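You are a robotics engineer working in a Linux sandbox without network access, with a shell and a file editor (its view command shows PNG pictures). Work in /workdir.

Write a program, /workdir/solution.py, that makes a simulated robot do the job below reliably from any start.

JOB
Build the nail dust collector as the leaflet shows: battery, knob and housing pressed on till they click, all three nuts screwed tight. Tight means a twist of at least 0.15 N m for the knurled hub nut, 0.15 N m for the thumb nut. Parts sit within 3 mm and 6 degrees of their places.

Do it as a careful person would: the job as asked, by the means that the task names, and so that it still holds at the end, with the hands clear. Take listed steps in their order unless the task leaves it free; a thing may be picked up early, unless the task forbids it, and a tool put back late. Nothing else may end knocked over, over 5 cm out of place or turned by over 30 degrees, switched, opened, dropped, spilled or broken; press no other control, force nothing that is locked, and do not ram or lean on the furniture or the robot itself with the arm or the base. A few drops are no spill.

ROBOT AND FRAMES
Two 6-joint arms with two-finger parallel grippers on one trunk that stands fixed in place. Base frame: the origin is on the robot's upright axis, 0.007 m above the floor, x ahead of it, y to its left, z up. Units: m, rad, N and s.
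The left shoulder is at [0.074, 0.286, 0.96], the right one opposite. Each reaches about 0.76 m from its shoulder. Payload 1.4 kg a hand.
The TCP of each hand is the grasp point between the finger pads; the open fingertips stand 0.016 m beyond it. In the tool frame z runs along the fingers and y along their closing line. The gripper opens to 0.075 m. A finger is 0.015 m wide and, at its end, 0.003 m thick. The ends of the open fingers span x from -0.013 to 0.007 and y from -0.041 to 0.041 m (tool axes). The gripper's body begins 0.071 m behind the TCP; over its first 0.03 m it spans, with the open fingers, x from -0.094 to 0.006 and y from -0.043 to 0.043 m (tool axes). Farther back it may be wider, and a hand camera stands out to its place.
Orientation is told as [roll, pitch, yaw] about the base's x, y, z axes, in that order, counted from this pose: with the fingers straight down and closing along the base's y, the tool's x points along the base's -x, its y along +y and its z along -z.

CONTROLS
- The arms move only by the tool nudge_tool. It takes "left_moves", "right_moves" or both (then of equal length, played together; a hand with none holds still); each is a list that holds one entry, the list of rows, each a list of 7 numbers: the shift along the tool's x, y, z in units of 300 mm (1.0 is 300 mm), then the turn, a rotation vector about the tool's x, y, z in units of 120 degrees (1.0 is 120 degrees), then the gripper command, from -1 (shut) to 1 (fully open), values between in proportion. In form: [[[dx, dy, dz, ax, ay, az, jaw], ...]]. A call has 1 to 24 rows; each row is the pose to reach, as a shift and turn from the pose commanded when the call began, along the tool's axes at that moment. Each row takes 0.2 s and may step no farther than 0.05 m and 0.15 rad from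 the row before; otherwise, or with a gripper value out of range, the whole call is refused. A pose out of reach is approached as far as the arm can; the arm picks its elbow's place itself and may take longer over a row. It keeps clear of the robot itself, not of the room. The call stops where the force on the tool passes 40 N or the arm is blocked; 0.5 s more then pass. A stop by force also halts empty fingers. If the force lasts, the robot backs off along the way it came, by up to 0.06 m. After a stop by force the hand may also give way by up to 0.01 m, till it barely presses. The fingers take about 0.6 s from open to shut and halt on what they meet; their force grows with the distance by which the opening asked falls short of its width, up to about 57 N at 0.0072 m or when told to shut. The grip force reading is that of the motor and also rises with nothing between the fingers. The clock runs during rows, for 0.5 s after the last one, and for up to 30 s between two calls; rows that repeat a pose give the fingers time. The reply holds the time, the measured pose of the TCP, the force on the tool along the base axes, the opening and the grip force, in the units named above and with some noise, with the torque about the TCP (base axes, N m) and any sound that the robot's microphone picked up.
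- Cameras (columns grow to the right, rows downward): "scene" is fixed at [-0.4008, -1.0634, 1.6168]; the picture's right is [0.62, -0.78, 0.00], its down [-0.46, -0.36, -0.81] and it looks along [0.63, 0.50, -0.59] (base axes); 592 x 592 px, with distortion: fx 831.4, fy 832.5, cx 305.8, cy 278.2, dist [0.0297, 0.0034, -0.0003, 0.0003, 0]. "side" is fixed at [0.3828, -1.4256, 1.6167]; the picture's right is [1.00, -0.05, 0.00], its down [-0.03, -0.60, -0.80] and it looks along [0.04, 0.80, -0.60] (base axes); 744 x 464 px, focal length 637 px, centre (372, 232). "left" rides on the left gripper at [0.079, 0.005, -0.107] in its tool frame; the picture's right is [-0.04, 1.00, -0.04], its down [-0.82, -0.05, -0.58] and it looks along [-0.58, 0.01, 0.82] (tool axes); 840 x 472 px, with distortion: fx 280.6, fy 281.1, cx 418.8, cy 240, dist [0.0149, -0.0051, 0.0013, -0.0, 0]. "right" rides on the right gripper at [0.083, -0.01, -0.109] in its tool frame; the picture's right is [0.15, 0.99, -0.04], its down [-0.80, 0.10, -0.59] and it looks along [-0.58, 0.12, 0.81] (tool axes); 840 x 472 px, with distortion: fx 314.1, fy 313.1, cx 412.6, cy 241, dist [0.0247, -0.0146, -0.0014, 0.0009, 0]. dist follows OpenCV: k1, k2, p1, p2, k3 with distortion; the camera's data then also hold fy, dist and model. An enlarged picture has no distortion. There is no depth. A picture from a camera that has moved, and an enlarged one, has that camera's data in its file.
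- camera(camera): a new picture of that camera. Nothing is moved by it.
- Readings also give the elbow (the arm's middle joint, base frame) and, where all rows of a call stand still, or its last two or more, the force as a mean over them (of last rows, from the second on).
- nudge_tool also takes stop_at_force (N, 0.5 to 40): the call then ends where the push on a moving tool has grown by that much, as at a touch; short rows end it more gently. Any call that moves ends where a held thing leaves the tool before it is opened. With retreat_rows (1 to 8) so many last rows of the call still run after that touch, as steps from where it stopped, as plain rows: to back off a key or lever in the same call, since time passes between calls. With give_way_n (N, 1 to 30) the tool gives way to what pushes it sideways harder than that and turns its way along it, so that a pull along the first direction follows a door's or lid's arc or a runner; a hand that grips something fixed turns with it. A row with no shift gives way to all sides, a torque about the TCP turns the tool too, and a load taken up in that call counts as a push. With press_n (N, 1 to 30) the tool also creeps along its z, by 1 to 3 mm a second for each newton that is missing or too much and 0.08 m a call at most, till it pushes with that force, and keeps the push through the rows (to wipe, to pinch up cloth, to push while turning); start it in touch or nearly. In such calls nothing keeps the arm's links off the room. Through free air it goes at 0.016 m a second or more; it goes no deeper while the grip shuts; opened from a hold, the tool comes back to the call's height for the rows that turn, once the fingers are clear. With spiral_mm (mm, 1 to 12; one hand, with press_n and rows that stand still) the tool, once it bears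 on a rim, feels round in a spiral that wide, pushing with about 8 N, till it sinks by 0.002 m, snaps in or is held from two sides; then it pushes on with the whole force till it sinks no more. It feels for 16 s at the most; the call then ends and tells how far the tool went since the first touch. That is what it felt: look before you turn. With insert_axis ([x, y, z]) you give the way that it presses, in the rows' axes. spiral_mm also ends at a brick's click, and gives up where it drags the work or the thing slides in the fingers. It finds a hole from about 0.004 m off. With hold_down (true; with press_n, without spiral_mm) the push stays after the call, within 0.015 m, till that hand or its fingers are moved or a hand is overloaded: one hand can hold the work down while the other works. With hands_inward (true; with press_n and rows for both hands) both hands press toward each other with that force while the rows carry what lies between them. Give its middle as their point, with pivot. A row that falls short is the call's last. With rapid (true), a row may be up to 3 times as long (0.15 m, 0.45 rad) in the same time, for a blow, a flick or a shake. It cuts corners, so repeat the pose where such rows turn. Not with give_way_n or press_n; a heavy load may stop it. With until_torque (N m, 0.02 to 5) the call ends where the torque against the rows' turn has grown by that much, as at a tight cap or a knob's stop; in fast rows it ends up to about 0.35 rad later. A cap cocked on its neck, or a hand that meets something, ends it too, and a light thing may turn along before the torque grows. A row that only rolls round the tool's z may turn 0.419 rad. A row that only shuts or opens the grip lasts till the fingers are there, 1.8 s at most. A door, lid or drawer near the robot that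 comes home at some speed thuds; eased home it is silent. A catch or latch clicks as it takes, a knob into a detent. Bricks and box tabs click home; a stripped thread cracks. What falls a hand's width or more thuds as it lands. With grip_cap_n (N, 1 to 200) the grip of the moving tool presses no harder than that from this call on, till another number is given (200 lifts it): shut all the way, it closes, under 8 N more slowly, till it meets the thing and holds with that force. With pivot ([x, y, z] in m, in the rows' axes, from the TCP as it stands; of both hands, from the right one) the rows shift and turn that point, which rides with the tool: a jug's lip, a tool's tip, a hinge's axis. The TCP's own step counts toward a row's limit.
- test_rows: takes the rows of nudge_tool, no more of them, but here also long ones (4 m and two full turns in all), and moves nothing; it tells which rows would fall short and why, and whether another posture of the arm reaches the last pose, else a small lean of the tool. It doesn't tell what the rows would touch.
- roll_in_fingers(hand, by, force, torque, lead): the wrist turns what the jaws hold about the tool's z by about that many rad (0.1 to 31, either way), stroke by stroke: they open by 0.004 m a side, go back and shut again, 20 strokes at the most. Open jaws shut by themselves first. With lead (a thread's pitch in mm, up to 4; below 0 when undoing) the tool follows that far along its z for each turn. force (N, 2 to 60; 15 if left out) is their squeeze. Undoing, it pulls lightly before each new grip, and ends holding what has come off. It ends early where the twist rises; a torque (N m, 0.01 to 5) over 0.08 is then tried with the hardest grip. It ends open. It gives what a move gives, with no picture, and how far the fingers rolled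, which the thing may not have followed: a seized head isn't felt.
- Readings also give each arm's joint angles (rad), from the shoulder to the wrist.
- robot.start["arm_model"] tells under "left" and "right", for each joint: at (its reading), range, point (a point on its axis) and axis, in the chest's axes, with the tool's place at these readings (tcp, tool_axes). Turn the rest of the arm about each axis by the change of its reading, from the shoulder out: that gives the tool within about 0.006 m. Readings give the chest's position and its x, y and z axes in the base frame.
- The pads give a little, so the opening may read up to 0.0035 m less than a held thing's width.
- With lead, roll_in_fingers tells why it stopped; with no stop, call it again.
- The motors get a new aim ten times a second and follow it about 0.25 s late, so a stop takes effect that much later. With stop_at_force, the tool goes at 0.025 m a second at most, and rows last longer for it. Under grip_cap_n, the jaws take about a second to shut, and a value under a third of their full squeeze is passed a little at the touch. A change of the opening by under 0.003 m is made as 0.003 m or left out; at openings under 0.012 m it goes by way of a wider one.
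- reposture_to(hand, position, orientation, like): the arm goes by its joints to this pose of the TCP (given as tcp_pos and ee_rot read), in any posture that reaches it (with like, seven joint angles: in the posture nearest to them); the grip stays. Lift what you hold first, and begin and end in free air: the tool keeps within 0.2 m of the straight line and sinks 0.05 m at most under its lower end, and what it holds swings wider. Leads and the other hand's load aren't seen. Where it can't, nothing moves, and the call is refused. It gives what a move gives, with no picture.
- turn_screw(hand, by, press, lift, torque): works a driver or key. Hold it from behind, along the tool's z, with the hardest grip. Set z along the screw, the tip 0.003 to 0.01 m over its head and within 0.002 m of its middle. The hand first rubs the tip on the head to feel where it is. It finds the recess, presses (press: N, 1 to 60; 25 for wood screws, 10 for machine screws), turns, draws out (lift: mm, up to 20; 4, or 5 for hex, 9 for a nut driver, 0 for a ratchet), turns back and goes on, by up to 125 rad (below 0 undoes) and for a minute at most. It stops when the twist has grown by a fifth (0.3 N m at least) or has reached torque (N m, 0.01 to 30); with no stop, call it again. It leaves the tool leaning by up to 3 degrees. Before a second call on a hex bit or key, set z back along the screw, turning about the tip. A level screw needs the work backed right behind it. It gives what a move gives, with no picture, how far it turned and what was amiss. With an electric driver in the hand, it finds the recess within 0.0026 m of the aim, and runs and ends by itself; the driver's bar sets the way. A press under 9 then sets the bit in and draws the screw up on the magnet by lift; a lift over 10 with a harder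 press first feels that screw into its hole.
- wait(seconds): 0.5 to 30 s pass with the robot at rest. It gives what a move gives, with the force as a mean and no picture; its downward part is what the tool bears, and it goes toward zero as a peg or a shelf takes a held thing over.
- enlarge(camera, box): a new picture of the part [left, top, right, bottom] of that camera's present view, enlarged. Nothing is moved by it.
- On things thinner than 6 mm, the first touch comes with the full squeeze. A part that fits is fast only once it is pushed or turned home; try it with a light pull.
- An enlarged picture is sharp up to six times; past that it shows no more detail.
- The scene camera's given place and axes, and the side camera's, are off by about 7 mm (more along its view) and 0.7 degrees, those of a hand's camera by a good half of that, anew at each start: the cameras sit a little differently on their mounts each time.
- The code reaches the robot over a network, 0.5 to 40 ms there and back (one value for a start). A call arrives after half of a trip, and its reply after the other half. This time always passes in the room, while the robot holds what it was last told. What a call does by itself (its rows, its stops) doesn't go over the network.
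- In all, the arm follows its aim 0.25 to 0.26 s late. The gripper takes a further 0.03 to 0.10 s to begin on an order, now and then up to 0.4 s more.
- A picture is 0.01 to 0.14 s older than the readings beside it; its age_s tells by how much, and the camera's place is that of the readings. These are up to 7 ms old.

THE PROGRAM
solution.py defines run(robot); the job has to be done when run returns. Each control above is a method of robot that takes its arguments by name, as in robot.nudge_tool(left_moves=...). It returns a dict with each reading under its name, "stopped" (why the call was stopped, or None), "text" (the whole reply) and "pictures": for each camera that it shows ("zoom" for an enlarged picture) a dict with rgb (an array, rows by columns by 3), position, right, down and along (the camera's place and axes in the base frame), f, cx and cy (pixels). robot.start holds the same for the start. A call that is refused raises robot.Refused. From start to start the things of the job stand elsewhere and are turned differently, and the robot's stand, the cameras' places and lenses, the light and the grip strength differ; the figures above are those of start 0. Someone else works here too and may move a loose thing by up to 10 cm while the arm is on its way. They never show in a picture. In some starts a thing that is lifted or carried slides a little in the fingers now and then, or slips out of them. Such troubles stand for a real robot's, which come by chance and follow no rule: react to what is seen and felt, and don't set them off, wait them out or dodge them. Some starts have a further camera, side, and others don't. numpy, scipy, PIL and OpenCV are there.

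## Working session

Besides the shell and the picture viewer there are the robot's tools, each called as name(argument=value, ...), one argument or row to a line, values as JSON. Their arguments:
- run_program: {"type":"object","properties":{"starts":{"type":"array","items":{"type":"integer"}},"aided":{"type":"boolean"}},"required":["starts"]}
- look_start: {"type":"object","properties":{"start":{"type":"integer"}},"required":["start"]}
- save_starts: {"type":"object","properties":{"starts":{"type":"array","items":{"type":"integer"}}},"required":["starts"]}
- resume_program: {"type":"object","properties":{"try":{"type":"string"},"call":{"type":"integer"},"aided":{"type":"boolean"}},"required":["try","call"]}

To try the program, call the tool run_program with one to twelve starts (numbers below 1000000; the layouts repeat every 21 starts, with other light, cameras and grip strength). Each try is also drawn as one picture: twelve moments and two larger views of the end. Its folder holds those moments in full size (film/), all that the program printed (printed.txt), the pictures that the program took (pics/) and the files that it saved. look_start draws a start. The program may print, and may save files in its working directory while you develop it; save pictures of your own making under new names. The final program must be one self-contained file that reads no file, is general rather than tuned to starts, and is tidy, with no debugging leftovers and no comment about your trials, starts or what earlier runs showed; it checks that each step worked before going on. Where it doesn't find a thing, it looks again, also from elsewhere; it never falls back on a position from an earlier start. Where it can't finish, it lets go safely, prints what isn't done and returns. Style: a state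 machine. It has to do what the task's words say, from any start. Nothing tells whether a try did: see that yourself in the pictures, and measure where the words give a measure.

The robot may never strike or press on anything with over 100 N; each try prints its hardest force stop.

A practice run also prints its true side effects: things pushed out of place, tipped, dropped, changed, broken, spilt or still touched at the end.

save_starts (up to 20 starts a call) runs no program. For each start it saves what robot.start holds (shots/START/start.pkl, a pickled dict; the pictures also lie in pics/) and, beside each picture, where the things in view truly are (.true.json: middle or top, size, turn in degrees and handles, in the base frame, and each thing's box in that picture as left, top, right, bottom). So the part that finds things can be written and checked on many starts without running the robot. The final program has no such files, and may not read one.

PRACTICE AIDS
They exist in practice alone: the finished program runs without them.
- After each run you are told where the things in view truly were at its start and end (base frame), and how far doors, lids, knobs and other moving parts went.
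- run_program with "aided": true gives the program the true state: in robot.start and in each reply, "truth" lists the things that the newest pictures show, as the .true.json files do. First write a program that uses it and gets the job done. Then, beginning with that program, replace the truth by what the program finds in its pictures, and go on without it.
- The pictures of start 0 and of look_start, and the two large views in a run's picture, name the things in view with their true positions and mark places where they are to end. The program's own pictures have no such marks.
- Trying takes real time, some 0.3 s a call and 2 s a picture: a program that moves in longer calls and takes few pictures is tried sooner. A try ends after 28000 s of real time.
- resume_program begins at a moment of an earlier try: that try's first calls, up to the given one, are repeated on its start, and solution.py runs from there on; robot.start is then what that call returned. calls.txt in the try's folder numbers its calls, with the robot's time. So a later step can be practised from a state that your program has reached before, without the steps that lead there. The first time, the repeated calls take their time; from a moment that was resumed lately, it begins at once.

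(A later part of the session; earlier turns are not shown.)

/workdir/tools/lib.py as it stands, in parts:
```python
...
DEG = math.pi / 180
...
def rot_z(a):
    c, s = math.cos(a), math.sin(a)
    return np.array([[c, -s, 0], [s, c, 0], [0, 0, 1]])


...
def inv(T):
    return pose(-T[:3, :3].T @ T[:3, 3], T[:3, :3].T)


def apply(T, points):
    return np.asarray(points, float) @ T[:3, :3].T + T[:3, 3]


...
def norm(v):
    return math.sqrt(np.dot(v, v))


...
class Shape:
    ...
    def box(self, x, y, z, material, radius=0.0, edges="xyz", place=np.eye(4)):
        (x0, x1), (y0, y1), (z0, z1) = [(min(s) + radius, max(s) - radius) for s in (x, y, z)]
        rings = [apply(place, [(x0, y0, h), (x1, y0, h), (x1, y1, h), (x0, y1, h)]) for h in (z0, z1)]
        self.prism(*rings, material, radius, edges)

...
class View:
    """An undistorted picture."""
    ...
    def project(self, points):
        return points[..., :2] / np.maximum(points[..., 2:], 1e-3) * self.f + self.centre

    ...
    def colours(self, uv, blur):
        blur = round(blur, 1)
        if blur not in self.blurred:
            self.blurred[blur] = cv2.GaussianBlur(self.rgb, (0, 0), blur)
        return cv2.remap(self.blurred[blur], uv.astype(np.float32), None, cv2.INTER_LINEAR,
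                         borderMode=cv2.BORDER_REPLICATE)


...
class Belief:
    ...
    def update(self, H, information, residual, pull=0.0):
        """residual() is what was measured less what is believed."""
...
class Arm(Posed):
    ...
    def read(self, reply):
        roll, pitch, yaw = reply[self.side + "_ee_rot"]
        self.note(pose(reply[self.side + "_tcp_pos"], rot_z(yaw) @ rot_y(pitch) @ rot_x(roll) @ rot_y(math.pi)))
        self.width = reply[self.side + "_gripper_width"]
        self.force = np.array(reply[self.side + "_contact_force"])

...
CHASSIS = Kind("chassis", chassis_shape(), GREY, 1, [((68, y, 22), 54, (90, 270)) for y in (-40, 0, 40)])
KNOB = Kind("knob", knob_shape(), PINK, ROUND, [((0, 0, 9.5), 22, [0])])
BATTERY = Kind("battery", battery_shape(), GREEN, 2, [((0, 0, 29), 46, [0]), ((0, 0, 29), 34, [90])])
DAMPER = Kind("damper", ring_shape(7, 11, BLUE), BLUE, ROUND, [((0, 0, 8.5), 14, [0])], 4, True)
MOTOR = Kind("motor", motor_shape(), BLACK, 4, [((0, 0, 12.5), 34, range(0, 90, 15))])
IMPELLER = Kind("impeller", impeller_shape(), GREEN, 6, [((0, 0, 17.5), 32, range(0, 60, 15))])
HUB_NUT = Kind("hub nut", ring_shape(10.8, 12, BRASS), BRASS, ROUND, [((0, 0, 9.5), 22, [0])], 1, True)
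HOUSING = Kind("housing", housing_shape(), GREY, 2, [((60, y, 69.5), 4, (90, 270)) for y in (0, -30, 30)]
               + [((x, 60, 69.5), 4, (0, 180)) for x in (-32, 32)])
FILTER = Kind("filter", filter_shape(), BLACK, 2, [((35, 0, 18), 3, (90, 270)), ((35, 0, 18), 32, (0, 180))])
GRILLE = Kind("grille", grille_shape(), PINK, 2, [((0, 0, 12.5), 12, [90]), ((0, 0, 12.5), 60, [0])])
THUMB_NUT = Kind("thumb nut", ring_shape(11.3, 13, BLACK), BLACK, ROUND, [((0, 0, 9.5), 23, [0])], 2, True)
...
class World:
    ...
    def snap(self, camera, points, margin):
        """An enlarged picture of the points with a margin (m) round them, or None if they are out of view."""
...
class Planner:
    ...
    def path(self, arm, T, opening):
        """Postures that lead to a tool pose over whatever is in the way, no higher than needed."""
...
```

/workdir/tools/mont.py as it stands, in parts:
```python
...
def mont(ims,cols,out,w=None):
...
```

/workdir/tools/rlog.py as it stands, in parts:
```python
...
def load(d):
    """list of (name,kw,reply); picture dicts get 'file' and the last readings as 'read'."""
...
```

run_program(
  starts=[114,115,116,117,119,120,121,123,124,125],
  aided=true,
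)

```text
start 114: the program ran to its end; ended at 20 s after 86 calls; force stops 0; side effects: none; picture: runs/014_start114/film.png
truly, at the start (base frame, m): collector chassis middle [0.535, -0.074, 0.76], turned -88.0 degrees; fan damper middle [0.479, 0.384, 0.744], turned 44.0 degrees; fan damper middle [0.56, 0.353, 0.744], turned -161.0 degrees; fan damper middle [0.381, 0.165, 0.744], turned 59.0 degrees; fan damper middle [0.653, -0.023, 0.744], turned -109.0 degrees; fan motor middle [0.486, 0.13, 0.769], turned -21.0 degrees; impeller middle [0.642, 0.08, 0.756], turned -135.0 degrees; pleated filter middle [0.553, -0.337, 0.76], turned 95.0 degrees; top grille middle [0.525, -0.481, 0.756], turned -112.0 degrees; battery pack middle [0.432, -0.236, 0.755], turned -10.0 degrees; speed knob middle [0.438, 0.018, 0.747], turned 24.0 degrees; knurled hub nut middle [0.371, -0.264, 0.745], turned 51.0 degrees; fan housing middle [0.617, 0.244, 0.789], turned -165.0 degrees; thumb nut middle [0.437, -0.172, 0.745], turned 39.0 degrees; thumb nut middle [0.378, -0.344, 0.754], turned -86.0 degrees; filter board middle [0.489, -0.406, 0.743], turned -87.0 degrees
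truly, at the end (base frame, m): collector chassis middle [0.535, -0.074, 0.76], turned -88.0 degrees; fan damper middle [0.479, 0.384, 0.744], turned 44.0 degrees; fan damper middle [0.56, 0.353, 0.744], turned -161.0 degrees; fan damper middle [0.381, 0.165, 0.744], turned 59.0 degrees; fan damper middle [0.653, -0.023, 0.744], turned -109.0 degrees; fan motor middle [0.486, 0.13, 0.769], turned -21.0 degrees; impeller middle [0.642, 0.08, 0.756], turned -135.0 degrees; pleated filter middle [0.553, -0.337, 0.76], turned 95.0 degrees; top grille middle [0.525, -0.481, 0.756], turned -112.0 degrees; battery pack middle [0.432, -0.236, 0.755], turned -10.0 degrees; speed knob middle [0.438, 0.018, 0.747], turned 24.0 degrees; knurled hub nut middle [0.371, -0.264, 0.745], turned 51.0 degrees; fan housing middle [0.617, 0.244, 0.789], turned -165.0 degrees; thumb nut middle [0.437, -0.172, 0.745], turned 39.0 degrees; thumb nut middle [0.378, -0.344, 0.754], turned -86.0 degrees; filter board middle [0.489, -0.406, 0.743], turned -87.0 degrees

start 115: the program ran to its end; ended at 20 s after 86 calls; force stops 0; side effects: none; picture: runs/014_start115/film.png
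truly, at the start (base frame, m): collector chassis middle [0.561, -0.099, 0.769], turned -79.0 degrees; fan damper middle [0.35, 0.127, 0.761], turned 117.0 degrees; fan damper middle [0.317, 0.209, 0.761], turned 166.0 degrees; fan damper middle [0.393, 0.234, 0.761], turned -152.0 degrees; fan damper middle [0.453, 0.054, 0.761], turned -109.0 degrees; fan motor middle [0.431, -0.123, 0.77], turned 92.0 degrees; impeller middle [0.497, 0.108, 0.764], turned -131.0 degrees; pleated filter middle [0.572, -0.3, 0.768], turned 41.0 degrees; top grille middle [0.681, -0.494, 0.763], turned -7.0 degrees; battery pack middle [0.429, -0.287, 0.772], turned 20.0 degrees; speed knob middle [0.734, -0.324, 0.756], turned 129.0 degrees; knurled hub nut middle [0.451, -0.603, 0.754], turned -62.0 degrees; fan housing middle [0.506, 0.247, 0.798], turned 88.0 degrees; thumb nut middle [0.544, -0.516, 0.759], turned -85.0 degrees; thumb nut middle [0.491, -0.462, 0.762], turned -76.0 degrees; fan board middle [0.464, 0.163, 0.752], turned -75.0 degrees
truly, at the end (base frame, m): collector chassis middle [0.561, -0.099, 0.769], turned -79.0 degrees; fan damper middle [0.35, 0.127, 0.761], turned 117.0 degrees; fan damper middle [0.317, 0.209, 0.761], turned 166.0 degrees; fan damper middle [0.393, 0.234, 0.761], turned -152.0 degrees; fan damper middle [0.453, 0.054, 0.761], turned -109.0 degrees; fan motor middle [0.431, -0.123, 0.77], turned 92.0 degrees; impeller middle [0.497, 0.108, 0.764], turned -131.0 degrees; pleated filter middle [0.572, -0.3, 0.768], turned 41.0 degrees; top grille middle [0.681, -0.494, 0.763], turned -7.0 degrees; battery pack middle [0.429, -0.287, 0.772], turned 20.0 degrees; speed knob middle [0.734, -0.324, 0.756], turned 129.0 degrees; knurled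 hub nut middle [0.451, -0.603, 0.754], turned -62.0 degrees; fan housing middle [0.506, 0.247, 0.798], turned 88.0 degrees; thumb nut middle [0.544, -0.516, 0.759], turned -85.0 degrees; thumb nut middle [0.491, -0.462, 0.762], turned -76.0 degrees; fan board middle [0.464, 0.163, 0.752], turned -75.0 degrees

start 116: the program ran to its end; ended at 38 s after 119 calls; force stops 0; side effects: none; picture: runs/014_start116/film.png
truly, at the start (base frame, m): collector chassis middle [0.573, -0.085, 0.758], turned -83.0 degrees; fan damper middle [0.326, 0.274, 0.75], turned -91.0 degrees; fan damper middle [0.348, 0.212, 0.75], turned 20.0 degrees; fan damper middle [0.369, 0.07, 0.75], turned -178.0 degrees; fan damper middle [0.392, 0.309, 0.75], turned -44.0 degrees; fan motor middle [0.453, 0.075, 0.768], turned 72.0 degrees; impeller middle [0.572, 0.09, 0.753], turned -117.0 degrees; pleated filter middle [0.646, -0.285, 0.757], turned 112.0 degrees; top grille middle [0.717, -0.463, 0.753], turned -113.0 degrees; battery pack middle [0.434, -0.274, 0.761], turned -158.0 degrees; speed knob middle [0.543, -0.225, 0.752], turned 124.0 degrees; knurled hub nut middle [0.466, -0.472, 0.75], turned -4.0 degrees; fan housing middle [0.551, 0.25, 0.789], turned 30.0 degrees; thumb nut middle [0.615, -0.565, 0.743], turned -5.0 degrees; thumb nut middle [0.481, -0.328, 0.751], turned 49.0 degrees; fan board middle [0.485, 0.177, 0.74], turned -80.0 degrees
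truly, at the end (base frame, m): collector chassis middle [0.547, -0.092, 0.758], turned -83.0 degrees; fan damper middle [0.326, 0.274, 0.75], turned -91.0 degrees; fan damper middle [0.348, 0.212, 0.75], turned 20.0 degrees; fan damper middle [0.369, 0.07, 0.75], turned -178.0 degrees; fan damper middle [0.392, 0.309, 0.75], turned -44.0 degrees; fan motor middle [0.453, 0.075, 0.768], turned 72.0 degrees; impeller middle [0.572, 0.09, 0.753], turned -117.0 degrees; pleated filter middle [0.646, -0.285, 0.757], turned 112.0 degrees; top grille middle [0.717, -0.463, 0.753], turned -113.0 degrees; battery pack middle [0.434, -0.274, 0.761], turned -158.0 degrees; speed knob middle [0.543, -0.225, 0.752], turned 124.0 degrees; knurled hub nut middle [0.466, -0.472, 0.75], turned -4.0 degrees; fan housing middle [0.551, 0.25, 0.789], turned 30.0 degrees; thumb nut middle [0.615, -0.565, 0.743], turned -5.0 degrees; thumb nut middle [0.481, -0.328, 0.751], turned 49.0 degrees; filter board middle [0.592, -0.358, 0.74], turned -85.0 degrees

start 117: the program ran to its end; ended at 38 s after 119 calls; force stops 0; side effects: none; picture: runs/014_start117/film.png
truly, at the start (base frame, m): collector chassis middle [0.507, -0.332, 0.764], turned -105.0 degrees; fan damper middle [0.578, 0.182, 0.748], turned 89.0 degrees; fan damper middle [0.38, -0.126, 0.756], turned 159.0 degrees; fan damper middle [0.505, 0.16, 0.748], turned 68.0 degrees; fan damper middle [0.635, -0.277, 0.748], turned 76.0 degrees; fan motor middle [0.48, -0.114, 0.774], turned -68.0 degrees; impeller middle [0.347, -0.322, 0.751], turned 152.0 degrees; pleated filter middle [0.485, -0.526, 0.763], turned -118.0 degrees; top grille middle [0.477, -0.698, 0.759], turned -53.0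 degrees; battery pack middle [0.338, -0.439, 0.767], turned 87.0 degrees; speed knob middle [0.281, -0.753, 0.75], turned 86.0 degrees; knurled hub nut middle [0.302, -0.471, 0.756], turned -58.0 degrees; fan housing middle [0.561, 0.004, 0.795], turned -126.0 degrees; thumb nut middle [0.266, -0.405, 0.749], turned 59.0 degrees; thumb nut middle [0.225, -0.736, 0.749], turned -97.0 degrees; fan board middle [0.522, -0.047, 0.746], turned -103.0 degrees
truly, at the end (base frame, m): collector chassis middle [0.481, -0.331, 0.764], turned -104.0 degrees; fan damper middle [0.578, 0.182, 0.748], turned 89.0 degrees; fan damper middle [0.38, -0.126, 0.756], turned 159.0 degrees; fan damper middle [0.505, 0.16, 0.748], turned 68.0 degrees; fan motor middle [0.48, -0.114, 0.774], turned -68.0 degrees; impeller middle [0.347, -0.322, 0.751], turned 152.0 degrees; pleated filter middle [0.485, -0.526, 0.763], turned -118.0 degrees; top grille middle [0.477, -0.698, 0.759], turned -53.0 degrees; battery pack middle [0.338, -0.439, 0.767], turned 87.0 degrees; speed knob middle [0.281, -0.753, 0.75], turned 86.0 degrees; knurled hub nut middle [0.302, -0.471, 0.756], turned -58.0 degrees; fan housing middle [0.561, 0.004, 0.795], turned -126.0 degrees; thumb nut middle [0.266, -0.405, 0.749], turned 59.0 degrees; thumb nut middle [0.225, -0.736, 0.749], turned -97.0 degrees; filter board middle [0.397, -0.586, 0.746], turned -108.0 degrees; dust collector leaflet middle [0.755, -0.379, 0.875], turned -99.0 degrees

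start 119: the program ran to its end; ended at 20 s after 86 calls; force stops 0; side effects: none; picture: runs/014_start119/film.png
truly, at the start (base frame, m): collector chassis middle [0.577, -0.194, 0.769], turned -98.0 degrees; fan damper middle [0.539, 0.193, 0.76], turned -123.0 degrees; fan damper middle [0.479, 0.087, 0.76], turned -177.0 degrees; fan damper middle [0.409, 0.131, 0.753], turned 85.0 degrees; fan damper middle [0.433, 0.107, 0.76], turned -92.0 degrees; fan motor middle [0.454, -0.084, 0.776], turned -17.0 degrees; impeller middle [0.655, -0.006, 0.763], turned -130.0 degrees; pleated filter middle [0.616, -0.442, 0.767], turned -18.0 degrees; top grille middle [0.582, -0.598, 0.763], turned 54.0 degrees; battery pack middle [0.42, -0.322, 0.772], turned -143.0 degrees; speed knob middle [0.431, -0.2, 0.755], turned -107.0 degrees; knurled hub nut middle [0.457, -0.496, 0.76], turned 73.0 degrees; fan housing middle [0.678, 0.133, 0.8], turned -90.0 degrees; thumb nut middle [0.326, -0.537, 0.753], turned -4.0 degrees; thumb nut middle [0.362, -0.635, 0.753], turned 34.0 degrees; filter board middle [0.507, -0.466, 0.75], turned -96.0 degrees
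truly, at the end (base frame, m): collector chassis middle [0.577, -0.194, 0.769], turned -98.0 degrees; fan damper middle [0.539, 0.193, 0.76], turned -123.0 degrees; fan damper middle [0.479, 0.087, 0.76], turned -177.0 degrees; fan damper middle [0.409, 0.131, 0.753], turned 85.0 degrees; fan damper middle [0.433, 0.107, 0.76], turned -92.0 degrees; fan motor middle [0.454, -0.084, 0.776], turned -17.0 degrees; impeller middle [0.655, -0.006, 0.763], turned -130.0 degrees; pleated filter middle [0.616, -0.442, 0.767], turned -18.0 degrees; top grille middle [0.582, -0.598, 0.763], turned 54.0 degrees; battery pack middle [0.42, -0.322, 0.772], turned -143.0 degrees; speed knob middle [0.431, -0.2, 0.755], turned -107.0 degrees; knurled hub nut middle [0.457, -0.496, 0.76], turned 73.0 degrees; fan housing middle [0.678, 0.133, 0.8], turned -90.0 degrees; thumb nut middle [0.326, -0.537, 0.753], turned -4.0 degrees; thumb nut middle [0.362, -0.635, 0.753], turned 34.0 degrees; filter board middle [0.507, -0.466, 0.75], turned -96.0 degrees

start 120: the program ran to its end; ended at 19 s after 86 calls; force stops 0; side effects: none; picture: runs/014_start120/film.png
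truly, at the start (base frame, m): collector chassis middle [0.5, 0.011, 0.755], turned -85.0 degrees; fan damper middle [0.268, 0.322, 0.74], turned -145.0 degrees; fan damper middle [0.293, 0.259, 0.74], turned 142.0 degrees; fan damper middle [0.37, 0.279, 0.747], turned 82.0 degrees; fan damper middle [0.335, -0.076, 0.74], turned 82.0 degrees; fan motor middle [0.333, 0.158, 0.765], turned 108.0 degrees; impeller middle [0.519, 0.174, 0.751], turned -44.0 degrees; pleated filter middle [0.521, -0.176, 0.754], turned 35.0 degrees; top grille middle [0.583, -0.322, 0.751], turned -163.0 degrees; battery pack middle [0.379, -0.02, 0.751], turned -165.0 degrees; speed knob middle [0.338, -0.251, 0.742], turned -120.0 degrees; knurled hub nut middle [0.362, -0.45, 0.74], turned 9.0 degrees; fan housing middle [0.509, 0.329, 0.785], turned -77.0 degrees; thumb nut middle [0.379, -0.321, 0.748], turned -85.0 degrees; thumb nut middle [0.332, -0.204, 0.74], turned 41.0 degrees; fan board middle [0.45, 0.275, 0.738], turned -90.0 degrees
truly, at the end (base frame, m): collector chassis middle [0.5, 0.011, 0.755], turned -85.0 degrees; fan damper middle [0.268, 0.322, 0.74], turned -145.0 degrees; fan damper middle [0.293, 0.259, 0.74], turned 142.0 degrees; fan damper middle [0.37, 0.279, 0.747], turned 82.0 degrees; fan damper middle [0.335, -0.076, 0.74], turned 82.0 degrees; fan motor middle [0.333, 0.158, 0.765], turned 108.0 degrees; impeller middle [0.519, 0.174, 0.751], turned -44.0 degrees; pleated filter middle [0.521, -0.176, 0.754], turned 35.0 degrees; top grille middle [0.583, -0.322, 0.751], turned -163.0 degrees; battery pack middle [0.379, -0.02, 0.751], turned -165.0 degrees; speed knob middle [0.338, -0.251, 0.742], turned -120.0 degrees; knurled hub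 nut middle [0.362, -0.45, 0.74], turned 9.0 degrees; fan housing middle [0.509, 0.329, 0.785], turned -77.0 degrees; thumb nut middle [0.379, -0.321, 0.748], turned -85.0 degrees; thumb nut middle [0.332, -0.204, 0.74], turned 41.0 degrees; fan board middle [0.45, 0.275, 0.738], turned -90.0 degrees

start 121: the program ran to its end; ended at 21 s after 86 calls; force stops 0; side effects: none; picture: runs/014_start121/film.png
truly, at the start (base frame, m): collector chassis middle [0.495, -0.274, 0.76], turned -93.0 degrees; fan damper middle [0.585, -0.06, 0.751], turned 137.0 degrees; fan damper middle [0.436, 0.129, 0.751], turned -133.0 degrees; fan damper middle [0.551, 0.2, 0.743], turned -61.0 degrees; fan damper middle [0.623, -0.252, 0.743], turned -112.0 degrees; fan motor middle [0.348, -0.293, 0.761], turned -6.0 degrees; impeller middle [0.369, -0.147, 0.747], turned -97.0 degrees; pleated filter middle [0.486, -0.479, 0.759], turned 96.0 degrees; top grille middle [0.491, -0.643, 0.755], turned -12.0 degrees; battery pack middle [0.396, -0.458, 0.763], turned 155.0 degrees; speed knob middle [0.596, -0.529, 0.746], turned -9.0 degrees; knurled hub nut middle [0.27, -0.67, 0.744], turned 34.0 degrees; fan housing middle [0.627, 0.037, 0.79], turned -128.0 degrees; thumb nut middle [0.273, -0.516, 0.744], turned 28.0 degrees; thumb nut middle [0.38, -0.585, 0.752], turned 145.0 degrees; filter board middle [0.428, -0.559, 0.742], turned -90.0 degrees
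truly, at the end (base frame, m): collector chassis middle [0.495, -0.274, 0.76], turned -93.0 degrees; fan damper middle [0.585, -0.06, 0.751], turned 137.0 degrees; fan damper middle [0.436, 0.129, 0.751], turned -133.0 degrees; fan damper middle [0.551, 0.2, 0.743], turned -61.0 degrees; fan damper middle [0.623, -0.252, 0.743], turned -112.0 degrees; fan motor middle [0.348, -0.293, 0.761], turned -6.0 degrees; impeller middle [0.369, -0.147, 0.747], turned -97.0 degrees; pleated filter middle [0.486, -0.479, 0.759], turned 96.0 degrees; top grille middle [0.491, -0.643, 0.755], turned -12.0 degrees; battery pack middle [0.396, -0.458, 0.763], turned 155.0 degrees; speed knob middle [0.596, -0.529, 0.746], turned -9.0 degrees; knurled hub nut middle [0.27, -0.67, 0.744], turned 34.0 degrees; fan housing middle [0.627, 0.037, 0.79], turned -128.0 degrees; thumb nut middle [0.273, -0.516, 0.744], turned 28.0 degrees; thumb nut middle [0.38, -0.585, 0.752], turned 145.0 degrees; filter board middle [0.428, -0.559, 0.742], turned -90.0 degrees

start 123: the program ran to its end; ended at 40 s after 119 calls; force stops 0; side effects: none; picture: runs/014_start123/film.png
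truly, at the start (base frame, m): collector chassis middle [0.609, -0.088, 0.755], turned -97.0 degrees; fan damper middle [0.473, 0.191, 0.747], turned 14.0 degrees; fan damper middle [0.404, 0.092, 0.739], turned 74.0 degrees; fan damper middle [0.443, 0.241, 0.747], turned 7.0 degrees; fan damper middle [0.396, 0.013, 0.739], turned 68.0 degrees; fan motor middle [0.515, 0.099, 0.765], turned -44.0 degrees; impeller middle [0.66, 0.083, 0.751], turned -138.0 degrees; pleated filter middle [0.638, -0.293, 0.755], turned 82.0 degrees; top grille middle [0.638, -0.457, 0.751], turned -46.0 degrees; battery pack middle [0.415, -0.275, 0.756], turned 180.0 degrees; speed knob middle [0.433, -0.119, 0.742], turned -177.0 degrees; knurled hub nut middle [0.51, -0.241, 0.748], turned -156.0 degrees; fan housing middle [0.566, 0.243, 0.785], turned 102.0 degrees; thumb nut middle [0.471, -0.274, 0.748], turned -176.0 degrees; thumb nut middle [0.435, -0.552, 0.74], turned -125.0 degrees; filter board middle [0.568, -0.346, 0.738], turned -90.0 degrees
truly, at the end (base frame, m): collector chassis middle [0.581, -0.09, 0.755], turned -97.0 degrees; fan damper middle [0.473, 0.191, 0.747], turned 14.0 degrees; fan damper middle [0.404, 0.092, 0.739], turned 74.0 degrees; fan damper middle [0.443, 0.241, 0.747], turned 7.0 degrees; fan damper middle [0.396, 0.013, 0.739], turned 68.0 degrees; fan motor middle [0.515, 0.099, 0.765], turned -44.0 degrees; impeller middle [0.66, 0.083, 0.751], turned -138.0 degrees; pleated filter middle [0.638, -0.293, 0.755], turned 82.0 degrees; top grille middle [0.638, -0.457, 0.751], turned -46.0 degrees; battery pack middle [0.415, -0.275, 0.756], turned 180.0 degrees; speed knob middle [0.433, -0.119, 0.742], turned -177.0 degrees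; knurled hub nut middle [0.51, -0.241, 0.748], turned -156.0 degrees; fan housing middle [0.566, 0.243, 0.785], turned 102.0 degrees; thumb nut middle [0.471, -0.274, 0.748], turned -176.0 degrees; thumb nut middle [0.435, -0.552, 0.74], turned -125.0 degrees; filter board middle [0.568, -0.346, 0.738], turned -90.0 degrees

start 124: the program ran to its end; ended at 20 s after 86 calls; force stops 0; side effects: none; picture: runs/014_start124/film.png
truly, at the start (base frame, m): collector chassis middle [0.507, -0.207, 0.752], turned -93.0 degrees; fan damper middle [0.34, 0.068, 0.744], turned -16.0 degrees; fan damper middle [0.362, 0.105, 0.744], turned 15.0 degrees; fan damper middle [0.644, -0.12, 0.736], turned 107.0 degrees; fan damper middle [0.52, 0.247, 0.736], turned -138.0 degrees; fan motor middle [0.374, -0.274, 0.753], turned -179.0 degrees; impeller middle [0.566, -0.024, 0.747], turned 89.0 degrees; pleated filter middle [0.575, -0.395, 0.751], turned 169.0 degrees; top grille middle [0.626, -0.546, 0.747], turned -172.0 degrees; battery pack middle [0.39, -0.432, 0.755], turned 84.0 degrees; speed knob middle [0.323, -0.447, 0.739], turned -74.0 degrees; knurled hub nut middle [0.338, -0.609, 0.737], turned 118.0 degrees; fan housing middle [0.532, 0.109, 0.781], turned -176.0 degrees; thumb nut middle [0.659, -0.265, 0.737], turned -177.0 degrees; thumb nut middle [0.486, -0.693, 0.737], turned 93.0 degrees; filter board middle [0.505, -0.473, 0.735], turned -88.0 degrees
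truly, at the end (base frame, m): collector chassis middle [0.507, -0.207, 0.752], turned -93.0 degrees; fan damper middle [0.34, 0.068, 0.744], turned -16.0 degrees; fan damper middle [0.362, 0.105, 0.744], turned 15.0 degrees; fan damper middle [0.644, -0.12, 0.736], turned 107.0 degrees; fan damper middle [0.52, 0.247, 0.736], turned -138.0 degrees; fan motor middle [0.374, -0.274, 0.753], turned -179.0 degrees; impeller middle [0.566, -0.024, 0.747], turned 89.0 degrees; pleated filter middle [0.575, -0.395, 0.751], turned 169.0 degrees; top grille middle [0.626, -0.546, 0.747], turned -172.0 degrees; battery pack middle [0.39, -0.432, 0.755], turned 84.0 degrees; speed knob middle [0.323, -0.447, 0.739], turned -74.0 degrees; knurled hub nut middle [0.338, -0.609, 0.737], turned 118.0 degrees; fan housing middle [0.532, 0.109, 0.781], turned -176.0 degrees; thumb nut middle [0.659, -0.265, 0.737], turned -177.0 degrees; thumb nut middle [0.486, -0.693, 0.737], turned 93.0 degrees; filter board middle [0.505, -0.473, 0.735], turned -88.0 degrees

start 125: the program ran to its end; ended at 22 s after 86 calls; force stops 0; side effects: none; picture: runs/014_start125/film.png
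truly, at the start (base frame, m): collector chassis middle [0.535, -0.209, 0.764], turned -85.0 degrees; fan damper middle [0.538, 0.107, 0.755], turned -119.0 degrees; fan damper middle [0.469, 0.153, 0.755], turned 83.0 degrees; fan damper middle [0.58, 0.251, 0.747], turned -54.0 degrees; fan damper middle [0.431, -0.101, 0.747], turned 143.0 degrees; fan motor middle [0.518, -0.005, 0.774], turned -30.0 degrees; impeller middle [0.665, -0.008, 0.759], turned -63.0 degrees; pleated filter middle [0.448, -0.392, 0.763], turned 12.0 degrees; top grille middle [0.493, -0.554, 0.759], turned 21.0 degrees; battery pack middle [0.337, -0.339, 0.767], turned 158.0 degrees; speed knob middle [0.385, -0.185, 0.75], turned -105.0 degrees; knurled hub nut middle [0.315, -0.561, 0.756], turned 81.0 degrees; fan housing middle [0.718, 0.104, 0.795], turned -95.0 degrees; thumb nut middle [0.278, -0.471, 0.748], turned -5.0 degrees; thumb nut middle [0.36, -0.519, 0.756], turned -96.0 degrees
truly, at the end (base frame, m): collector chassis middle [0.535, -0.209, 0.764], turned -85.0 degrees; fan damper middle [0.538, 0.107, 0.755], turned -119.0 degrees; fan damper middle [0.469, 0.153, 0.755], turned 83.0 degrees; fan damper middle [0.58, 0.251, 0.747], turned -54.0 degrees; fan damper middle [0.431, -0.101, 0.747], turned 143.0 degrees; fan motor middle [0.518, -0.005, 0.774], turned -30.0 degrees; impeller middle [0.665, -0.008, 0.759], turned -63.0 degrees; pleated filter middle [0.448, -0.392, 0.763], turned 12.0 degrees; top grille middle [0.493, -0.554, 0.759], turned 21.0 degrees; battery pack middle [0.337, -0.339, 0.767], turned 158.0 degrees; speed knob middle [0.385, -0.185, 0.75], turned -105.0 degrees; knurled hub nut middle [0.315, -0.561, 0.756], turned 81.0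 degrees; fan housing middle [0.718, 0.104, 0.795], turned -95.0 degrees; thumb nut middle [0.278, -0.471, 0.748], turned -5.0 degrees; thumb nut middle [0.36, -0.519, 0.756], turned -96.0 degrees; filter board middle [0.462, -0.482, 0.746], turned -95.0 degrees
```

```bash
cd /workdir && grep -h -E "lift|drag" runs/014_start{116,117,123}/my.txt | cut -c1-210
```

```text
[86 p72 19s] drag 0.33599967946238884 0.24434609527920614
[96 p77 27s] lift shut [-0.2  0.7  2.6] [-0.01, -0.03, -0.05] [ 0.9 -0.8 -3.6 -0.3 -0.4 -0.4] ([0.573, -0.085, 0.758], 0, -83.0, [0.737, 0.78])
[98 p78 28s] lift up [-4.1 -0.8 -7.8] [-0.16, 0.11, -0.11] [  2.9   1.4   6.    3.6 -14.8   4.8] ([0.57, -0.086, 0.76], 2, -84.0, [0.736, 0.785])
[100 p79 29s] lift up [ 0.6  0.7 -9.6] [-0.44, 0.32, -0.05] [ 12.6   6.7   9.   28.1 -46.9   2. ] ([0.56, -0.093, 0.767], 5, -84.0, [0.737, 0.798])
[102 p80 30s] lift up [-5.7 -2.6 -8.7] [-0.39, 0.31, 0.04] [ 10.9   6.    9.4  30.8 -45.2  -2.4] ([0.562, -0.093, 0.782], 5, -84.0, [0.751, 0.813])
[104 p81 30s] lift up [ 3.   1.2 -9.3] [-0.4, 0.26, 0.03] [ 10.8   6.1   7.8  30.9 -43.8  -1.8] ([0.562, -0.093, 0.798], 5, -84.0, [0.766, 0.829])
[106 p82 31s] lift over [ 3.   1.6 -8.8] [-0.41, 0.35, 0.0] [ 10.8   7.9   8.   34.2 -47.6  -5.3] ([0.542, -0.098, 0.798], 5, -84.0, [0.766, 0.829])
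[108 p83 32s] lift down [ 0.6  0.5 -7.8] [-0.41, 0.35, 0.0] [ 11.1   7.7   4.4  32.8 -42.   -5.5] ([0.542, -0.098, 0.79], 5, -84.0, [0.759, 0.821])
[110 p84 33s] lift down [ 1.1  0.  -8.1] [-0.42, 0.34, 0.02] [ 11.7   7.6   5.1  33.  -43.2  -5.3] ([0.541, -0.098, 0.776], 5, -84.0, [0.745, 0.807])
[112 p85 34s] lift down [ 0.   0.2 -4. ] [-0.17, 0.2, 0.03] [  9.6   6.5   4.1  29.1 -40.4  -6.2] ([0.544, -0.097, 0.765], 4, -83.0, [0.735, 0.795])
[114 p86 34s] lift down [-5.5 -3.7 -0.2] [0.59, -0.21, 0.12] [  5.6   2.7   0.8   4.9 -30.7  -7.8] ([0.548, -0.092, 0.76], 1, -83.0, [0.736, 0.784])
[116 p87 35s] lift down [-2.4 -4.  15. ] [0.59, -0.08, 0.06] [  6.6   3.1  -6.7   5.1 -35.4  -8.3] ([0.547, -0.092, 0.758], 0, -83.0, [0.737, 0.78])
[119 p88 38s] lift end [ 0.5 -0.6 -1.2] [0.02, 0.0, -0.03] [ 0.7 -0.   1.6 -0.4 -2.3 -3.6] ([0.547, -0.092, 0.758], 0, -83.0, [0.737, 0.78])
[86 p72 20s] drag 0.00023697672729949173 0.0
[96 p77 28s] lift shut [ 1.2 -1.4  1.3] [0.22, -0.07, -0.11] [-1.9 -0.2 -1.1  0.3  5.   5.1] ([0.507, -0.332, 0.764], 0, -105.0, [0.742, 0.786])
[98 p78 29s] lift up [-3.2  1.  -7.9] [-0.3, 0.37, 0.0] [ 0.3  1.9  4.9 14.1 -4.4  2.9] ([0.504, -0.335, 0.768], 2, -105.0, [0.741, 0.795])
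[100 p79 30s] lift up [ 0.9 -0.3 -9.8] [-0.32, 0.42, -0.02] [  3.4   3.3   6.   17.3 -14.5   1.8] ([0.5, -0.335, 0.781], 3, -104.0, [0.752, 0.809])
[102 p80 31s] lift up [-0.2  0.4 -9.6] [-0.3, 0.42, -0.01] [  3.1   3.3   5.1  18.2 -14.3   2. ] ([0.501, -0.335, 0.796], 3, -104.0, [0.768, 0.825])
[104 p81 32s] lift up [ 3.8 -0.6 -9.3] [-0.32, 0.36, 0.02] [  3.2   3.    5.1  18.3 -14.1   0.5] ([0.5, -0.335, 0.811], 3, -104.0, [0.783, 0.839])
[106 p82 33s] lift over [ 4.1 -0.6 -9.3] [-0.28, 0.43, 0.02] [  3.8   3.5   4.8  17.1 -18.5  -0.8] ([0.48, -0.331, 0.812], 4, -104.0, [0.783, 0.841])
[108 p83 33s] lift down [-0.3 -0.3 -8.8] [-0.26, 0.45, 0.02] [  1.8   3.2   1.8  19.1 -11.3  -1.9] ([0.482, -0.331, 0.803], 3, -104.0, [0.775, 0.831])
[110 p84 34s] lift down [-0.7 -0.3 -7.1] [-0.28, 0.42, 0.02] [  2.    3.3   2.6  18.9 -11.7  -2.2] ([0.482, -0.331, 0.789], 3, -104.0, [0.761, 0.817])
[112 p85 35s] lift down [-4.1  0.6 -8.5] [-0.28, 0.43, 0.01] [  3.1   3.6   2.6  18.7 -14.3  -1.2] ([0.481, -0.331, 0.776], 3, -104.0, [0.748, 0.804])
[114 p86 36s] lift down [-3.3 -2.8 -1.8] [0.35, -0.36, -0.07] [ 2.8  3.  -0.6 11.3 -9.  -0.5] ([0.481, -0.331, 0.768], 3, -104.0, [0.741, 0.795])
[116 p87 36s] lift down [-1.6 -8.7  8.7] [1.51, -0.3, -0.33] [ 3.8  3.3 -5.  -6.9 -9.9 -3.7] ([0.481, -0.331, 0.764], 0, -104.0, [0.742, 0.786])
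[119 p88 38s] lift end [ 0.  -0.6 -1.3] [0.0, -0.03, 0.02] [-0.4 -1.1  0.9 -5.1 -2.5 -3. ] ([0.481, -0.331, 0.764], 0, -104.0, [0.742, 0.786])
[86 p72 20s] drag 0.6394594487468283 0.24434609527920614
[96 p77 29s] lift shut [3.2 0.1 2.7] [-0.26, 0.18, -0.01] [-0.2 -0.5 -0.7  1.8 -0.8 -1.1] ([0.609, -0.088, 0.755], 0, -97.0, [0.734, 0.776])
[98 p78 30s] lift up [ 7.2  2.  -6.6] [-0.02, 0.19, -0.05] [  5.    2.    7.9   8.8 -20.9   2.6] ([0.603, -0.09, 0.757], 1, -97.0, [0.734, 0.781])
[100 p79 31s] lift up [ 0.6 -0.2 -9.5] [-0.29, 0.34, 0.02] [ 11.1   5.   10.7  25.2 -51.1  -1.1] ([0.596, -0.094, 0.766], 4, -97.0, [0.737, 0.794])
[102 p80 31s] lift up [ 2.2  0.7 -9.1] [-0.27, 0.38, 0.02] [ 10.7   4.7   9.5  25.  -47.6  -1.7] ([0.597, -0.094, 0.782], 4, -97.0, [0.754, 0.811])
[104 p81 32s] lift up [ 8.8  2.  -8.3] [-0.3, 0.35, 0.04] [ 10.3   4.3   8.4  24.8 -45.8  -3.2] ([0.597, -0.094, 0.798], 4, -97.0, [0.769, 0.827])
[106 p82 34s] lift over [ 7.8  2.3 -8.5] [-0.3, 0.39, 0.03] [ 11.2   5.9   7.6  29.3 -47.4  -6.7] ([0.577, -0.094, 0.799], 4, -97.0, [0.77, 0.828])
[108 p83 34s] lift down [-0.9  0.4 -6.1] [-0.3, 0.4, -0.02] [ 10.5   5.3   4.7  27.9 -43.9  -6.1] ([0.578, -0.093, 0.791], 4, -97.0, [0.762, 0.819])
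[110 p84 35s] lift down [ 0.8  0.1 -7. ] [-0.29, 0.38, 0.01] [ 10.6   5.3   4.8  28.1 -45.5  -5.9] ([0.578, -0.093, 0.777], 4, -97.0, [0.749, 0.806])
[112 p85 36s] lift down [ 0.1  0.5 -7.1] [-0.33, 0.43, 0.01] [ 10.7   5.2   5.2  28.2 -45.7  -6.1] ([0.578, -0.093, 0.764], 4, -97.0, [0.736, 0.793])
[114 p86 37s] lift down [-1.7 -2.  -3.4] [0.06, 0.03, 0.02] [  7.5   2.9   0.6  14.7 -31.   -7.2] ([0.581, -0.09, 0.759], 2, -97.0, [0.734, 0.784])
[116 p87 38s] lift down [-3.4 -4.   8.3] [0.71, -0.33, -0.06] [  8.7   2.9  -4.9   3.9 -41.3  -8.1] ([0.581, -0.09, 0.755], 0, -97.0, [0.734, 0.776])
[119 p88 40s] lift end [-1.9 -0.2 -0.6] [0.04, 0.0, 0.03] [ 1.   0.2  3.  -0.2 -4.  -1. ] ([0.581, -0.09, 0.755], 0, -97.0, [0.734, 0.776])
```

```bash
cd /workdir && export OMP_NUM_THREADS=1 && python tools/show.py 013_start105 3 620 1r 11r 21r 32r 42r 52r 013_start108 1r 11r 42r 014_start120 1r 21r 42r
```

```text
(no output)
```

View /tmp/m.png

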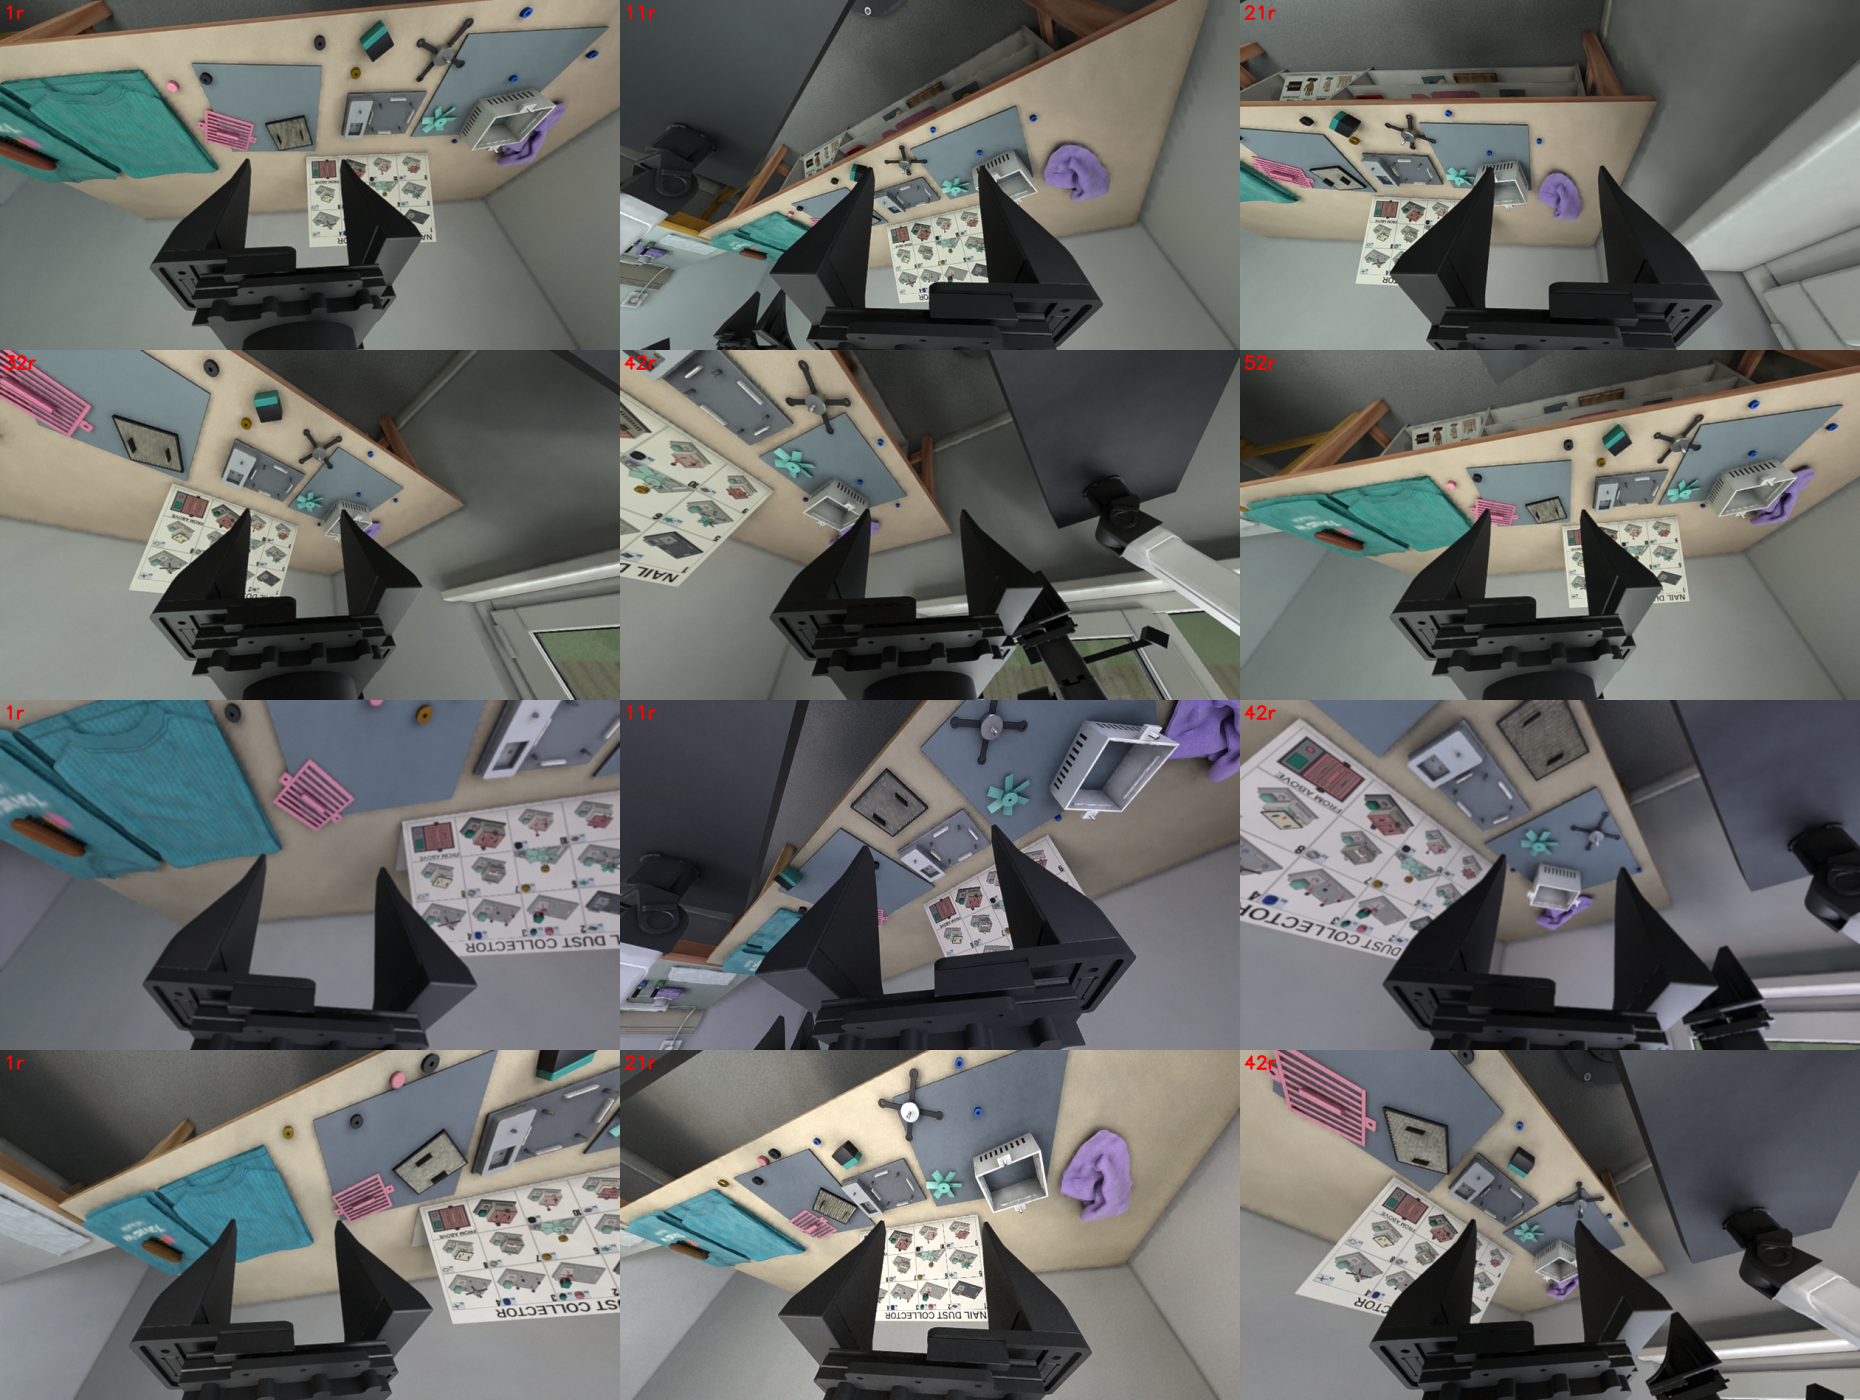

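```bash
cd /workdir && cat > tools/emu.py <<'E'
import sys; sys.path.insert(0,'/workdir/tools')
from lib import *; import rlog,glob
TRUE = {'collector chassis': CHASSIS, 'fan housing': HOUSING, 'pleated filter': FILTER, 'top grille': GRILLE, 'fan motor': MOTOR, 'impeller': IMPELLER, 'battery pack': BATTERY, 'speed knob': KNOB, 'fan damper': DAMPER, 'knurled hub nut': HUB_NUT, 'thumb nut': THUMB_NUT}
def rgb(p): return cv2.imread(p['file'])[...,::-1].copy()
class Emu:
    def __init__(s,start):
        s.L=L=rlog.load(glob.glob(f'/workdir/runs/01[34]_start{start}')[0]); s.start=L[0][2]
        for p in s.start['pictures'].values(): p['rgb']=rgb(p)
        P=[p for _,_,r in L[1:] for p in r['pictures'].values()]
        s.sets=[]
        for p in P:
            b=L[p['i']][1]['box']
            if b[:2]==[0,0] and b[2]==s.start['pictures'][p['cam']]['rgb'].shape[1]: s.sets.append([p])
            elif len(s.sets[-1])<10: s.sets[-1].append(p)
        s.sets=s.sets[:7+len(s.start['pictures'])-2]; s.count=0; s.cur={}
        T={}
        for _,_,r in L[:87]:
            for t in r.get('truth') or []:
                if not any(u['name']==t['name'] and norm(np.array(u['centre'])-t['centre'])<.005 for u in T.values()): T[len(T)]=t
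        s.truth=list(T.values())
    def goto(s,w,k):
        p=s.sets[k][0]; s.cur[p['cam']]=s.sets[k]
        for a in w.arms: a.read(p['read'])
        return {c.name:c for c in w.fixed+[a.camera for a in w.arms]}[p['cam']]
    def enlarge(s,camera,box):
        s.count+=1; S=s.cur[camera]; p=dict(S[0]); im=rgb(p); H,W=im.shape[:2]; z=W/(box[2]-box[0])
        if z>1:
            p.update(f=p['f']*z,cx=(p['cx']-box[0])*z,cy=(p['cy']-box[1])*z); out=None
            for t in S:
                k=p['f']/t['f']; M=np.array([[k,0,p['cx']-.5-k*(t['cx']-.5)],[0,k,p['cy']-.5-k*(t['cy']-.5)]])
                if M[0,2]>W or M[1,2]>H or M[0,2]+k*W<0 or M[1,2]+k*H<0: continue
                i=rgb(t); a=cv2.warpAffine(i,M,(W,H),borderMode=cv2.BORDER_REPLICATE); m=cv2.warpAffine(np.ones(i.shape[:2],np.uint8),M,(W,H),flags=cv2.INTER_NEAREST)>0
                if out is None: out=a
                out[m]=a[m]
            im=out
        p['rgb']=im; return {'pictures':{'zoom':p}}
E
cat > /tmp/c.py <<'E'
import sys; sys.path.insert(0,'tools')
from emu import *; from mont import mont
np.set_printoptions(precision=2,suppress=True,linewidth=220)
ims=[]
for st in range(105,126):
    e=Emu(st); w=World(e); out=[]
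    B=[t for t in e.truth if 'board' in t['name']]; lf=[t for t in e.truth if 'leaf' in t['name']][0]; ch=[t for t in e.truth if 'chassis' in t['name']][0]
    for k in (3,6,7):
        c=e.goto(w,k); v=View(e.enlarge(c.name,[0,0,*c.whole.size])['pictures']['zoom']); r=np.random.default_rng(0)
        def col(p,s):
            uv=v.project(apply(inv(c.T),np.array(p)+r.uniform(-1,1,(300,3))*s)); x=np.log(np.median(v.colours(uv[None],1.)[0],0)+12); return np.array([x[0]-x[1],x[2]-x[1],x.mean()])
        b=sorted(B,key=lambda t:t['centre'][1])[k==3]
        out+=[col(b['centre'],(.1,.1,0)),col(np.array(ch['centre'])-(.13,0,.02),(.05,.1,0))]
    print(st,*out,[t['size'] for t in B])
    c=e.goto(w,4); C=np.array(lf['centre']); R=rot_z(lf['yaw']*DEG)
    v=w.snap(c,C[None],.25); U,V=np.meshgrid(np.linspace(-.26,.26,380),np.linspace(.17,-.17,250)); G=C+U[...,None]*R[:,0]+V[...,None]*(R@[0,.4,.92])-R[:,1]*.04
    c=e.goto(w,len(e.sets)-1) if 0 else c
    ims.append(v.colours(v.project(apply(inv(c.T),G)),.5)[...,::-1].astype(np.uint8))
mont(ims[:20],5,'/tmp/m.png')
E
export OMP_NUM_THREADS=1; python /tmp/c.py
```

```text
Traceback (most recent call last):
  File "/tmp/c.py", line 7, in <module>
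    B=[t for t in e.truth if 'board' in t['name']]; lf=[t for t in e.truth if 'leaf' in t['name']][0]; ch=[t for t in e.truth if 'chassis' in t['name']][0]
                                                       ~~~~~~~~~~~~~~~~~~~~~~~~~~~~~~~~~~~~~~~~~~~^^^
IndexError: list index out of range
```

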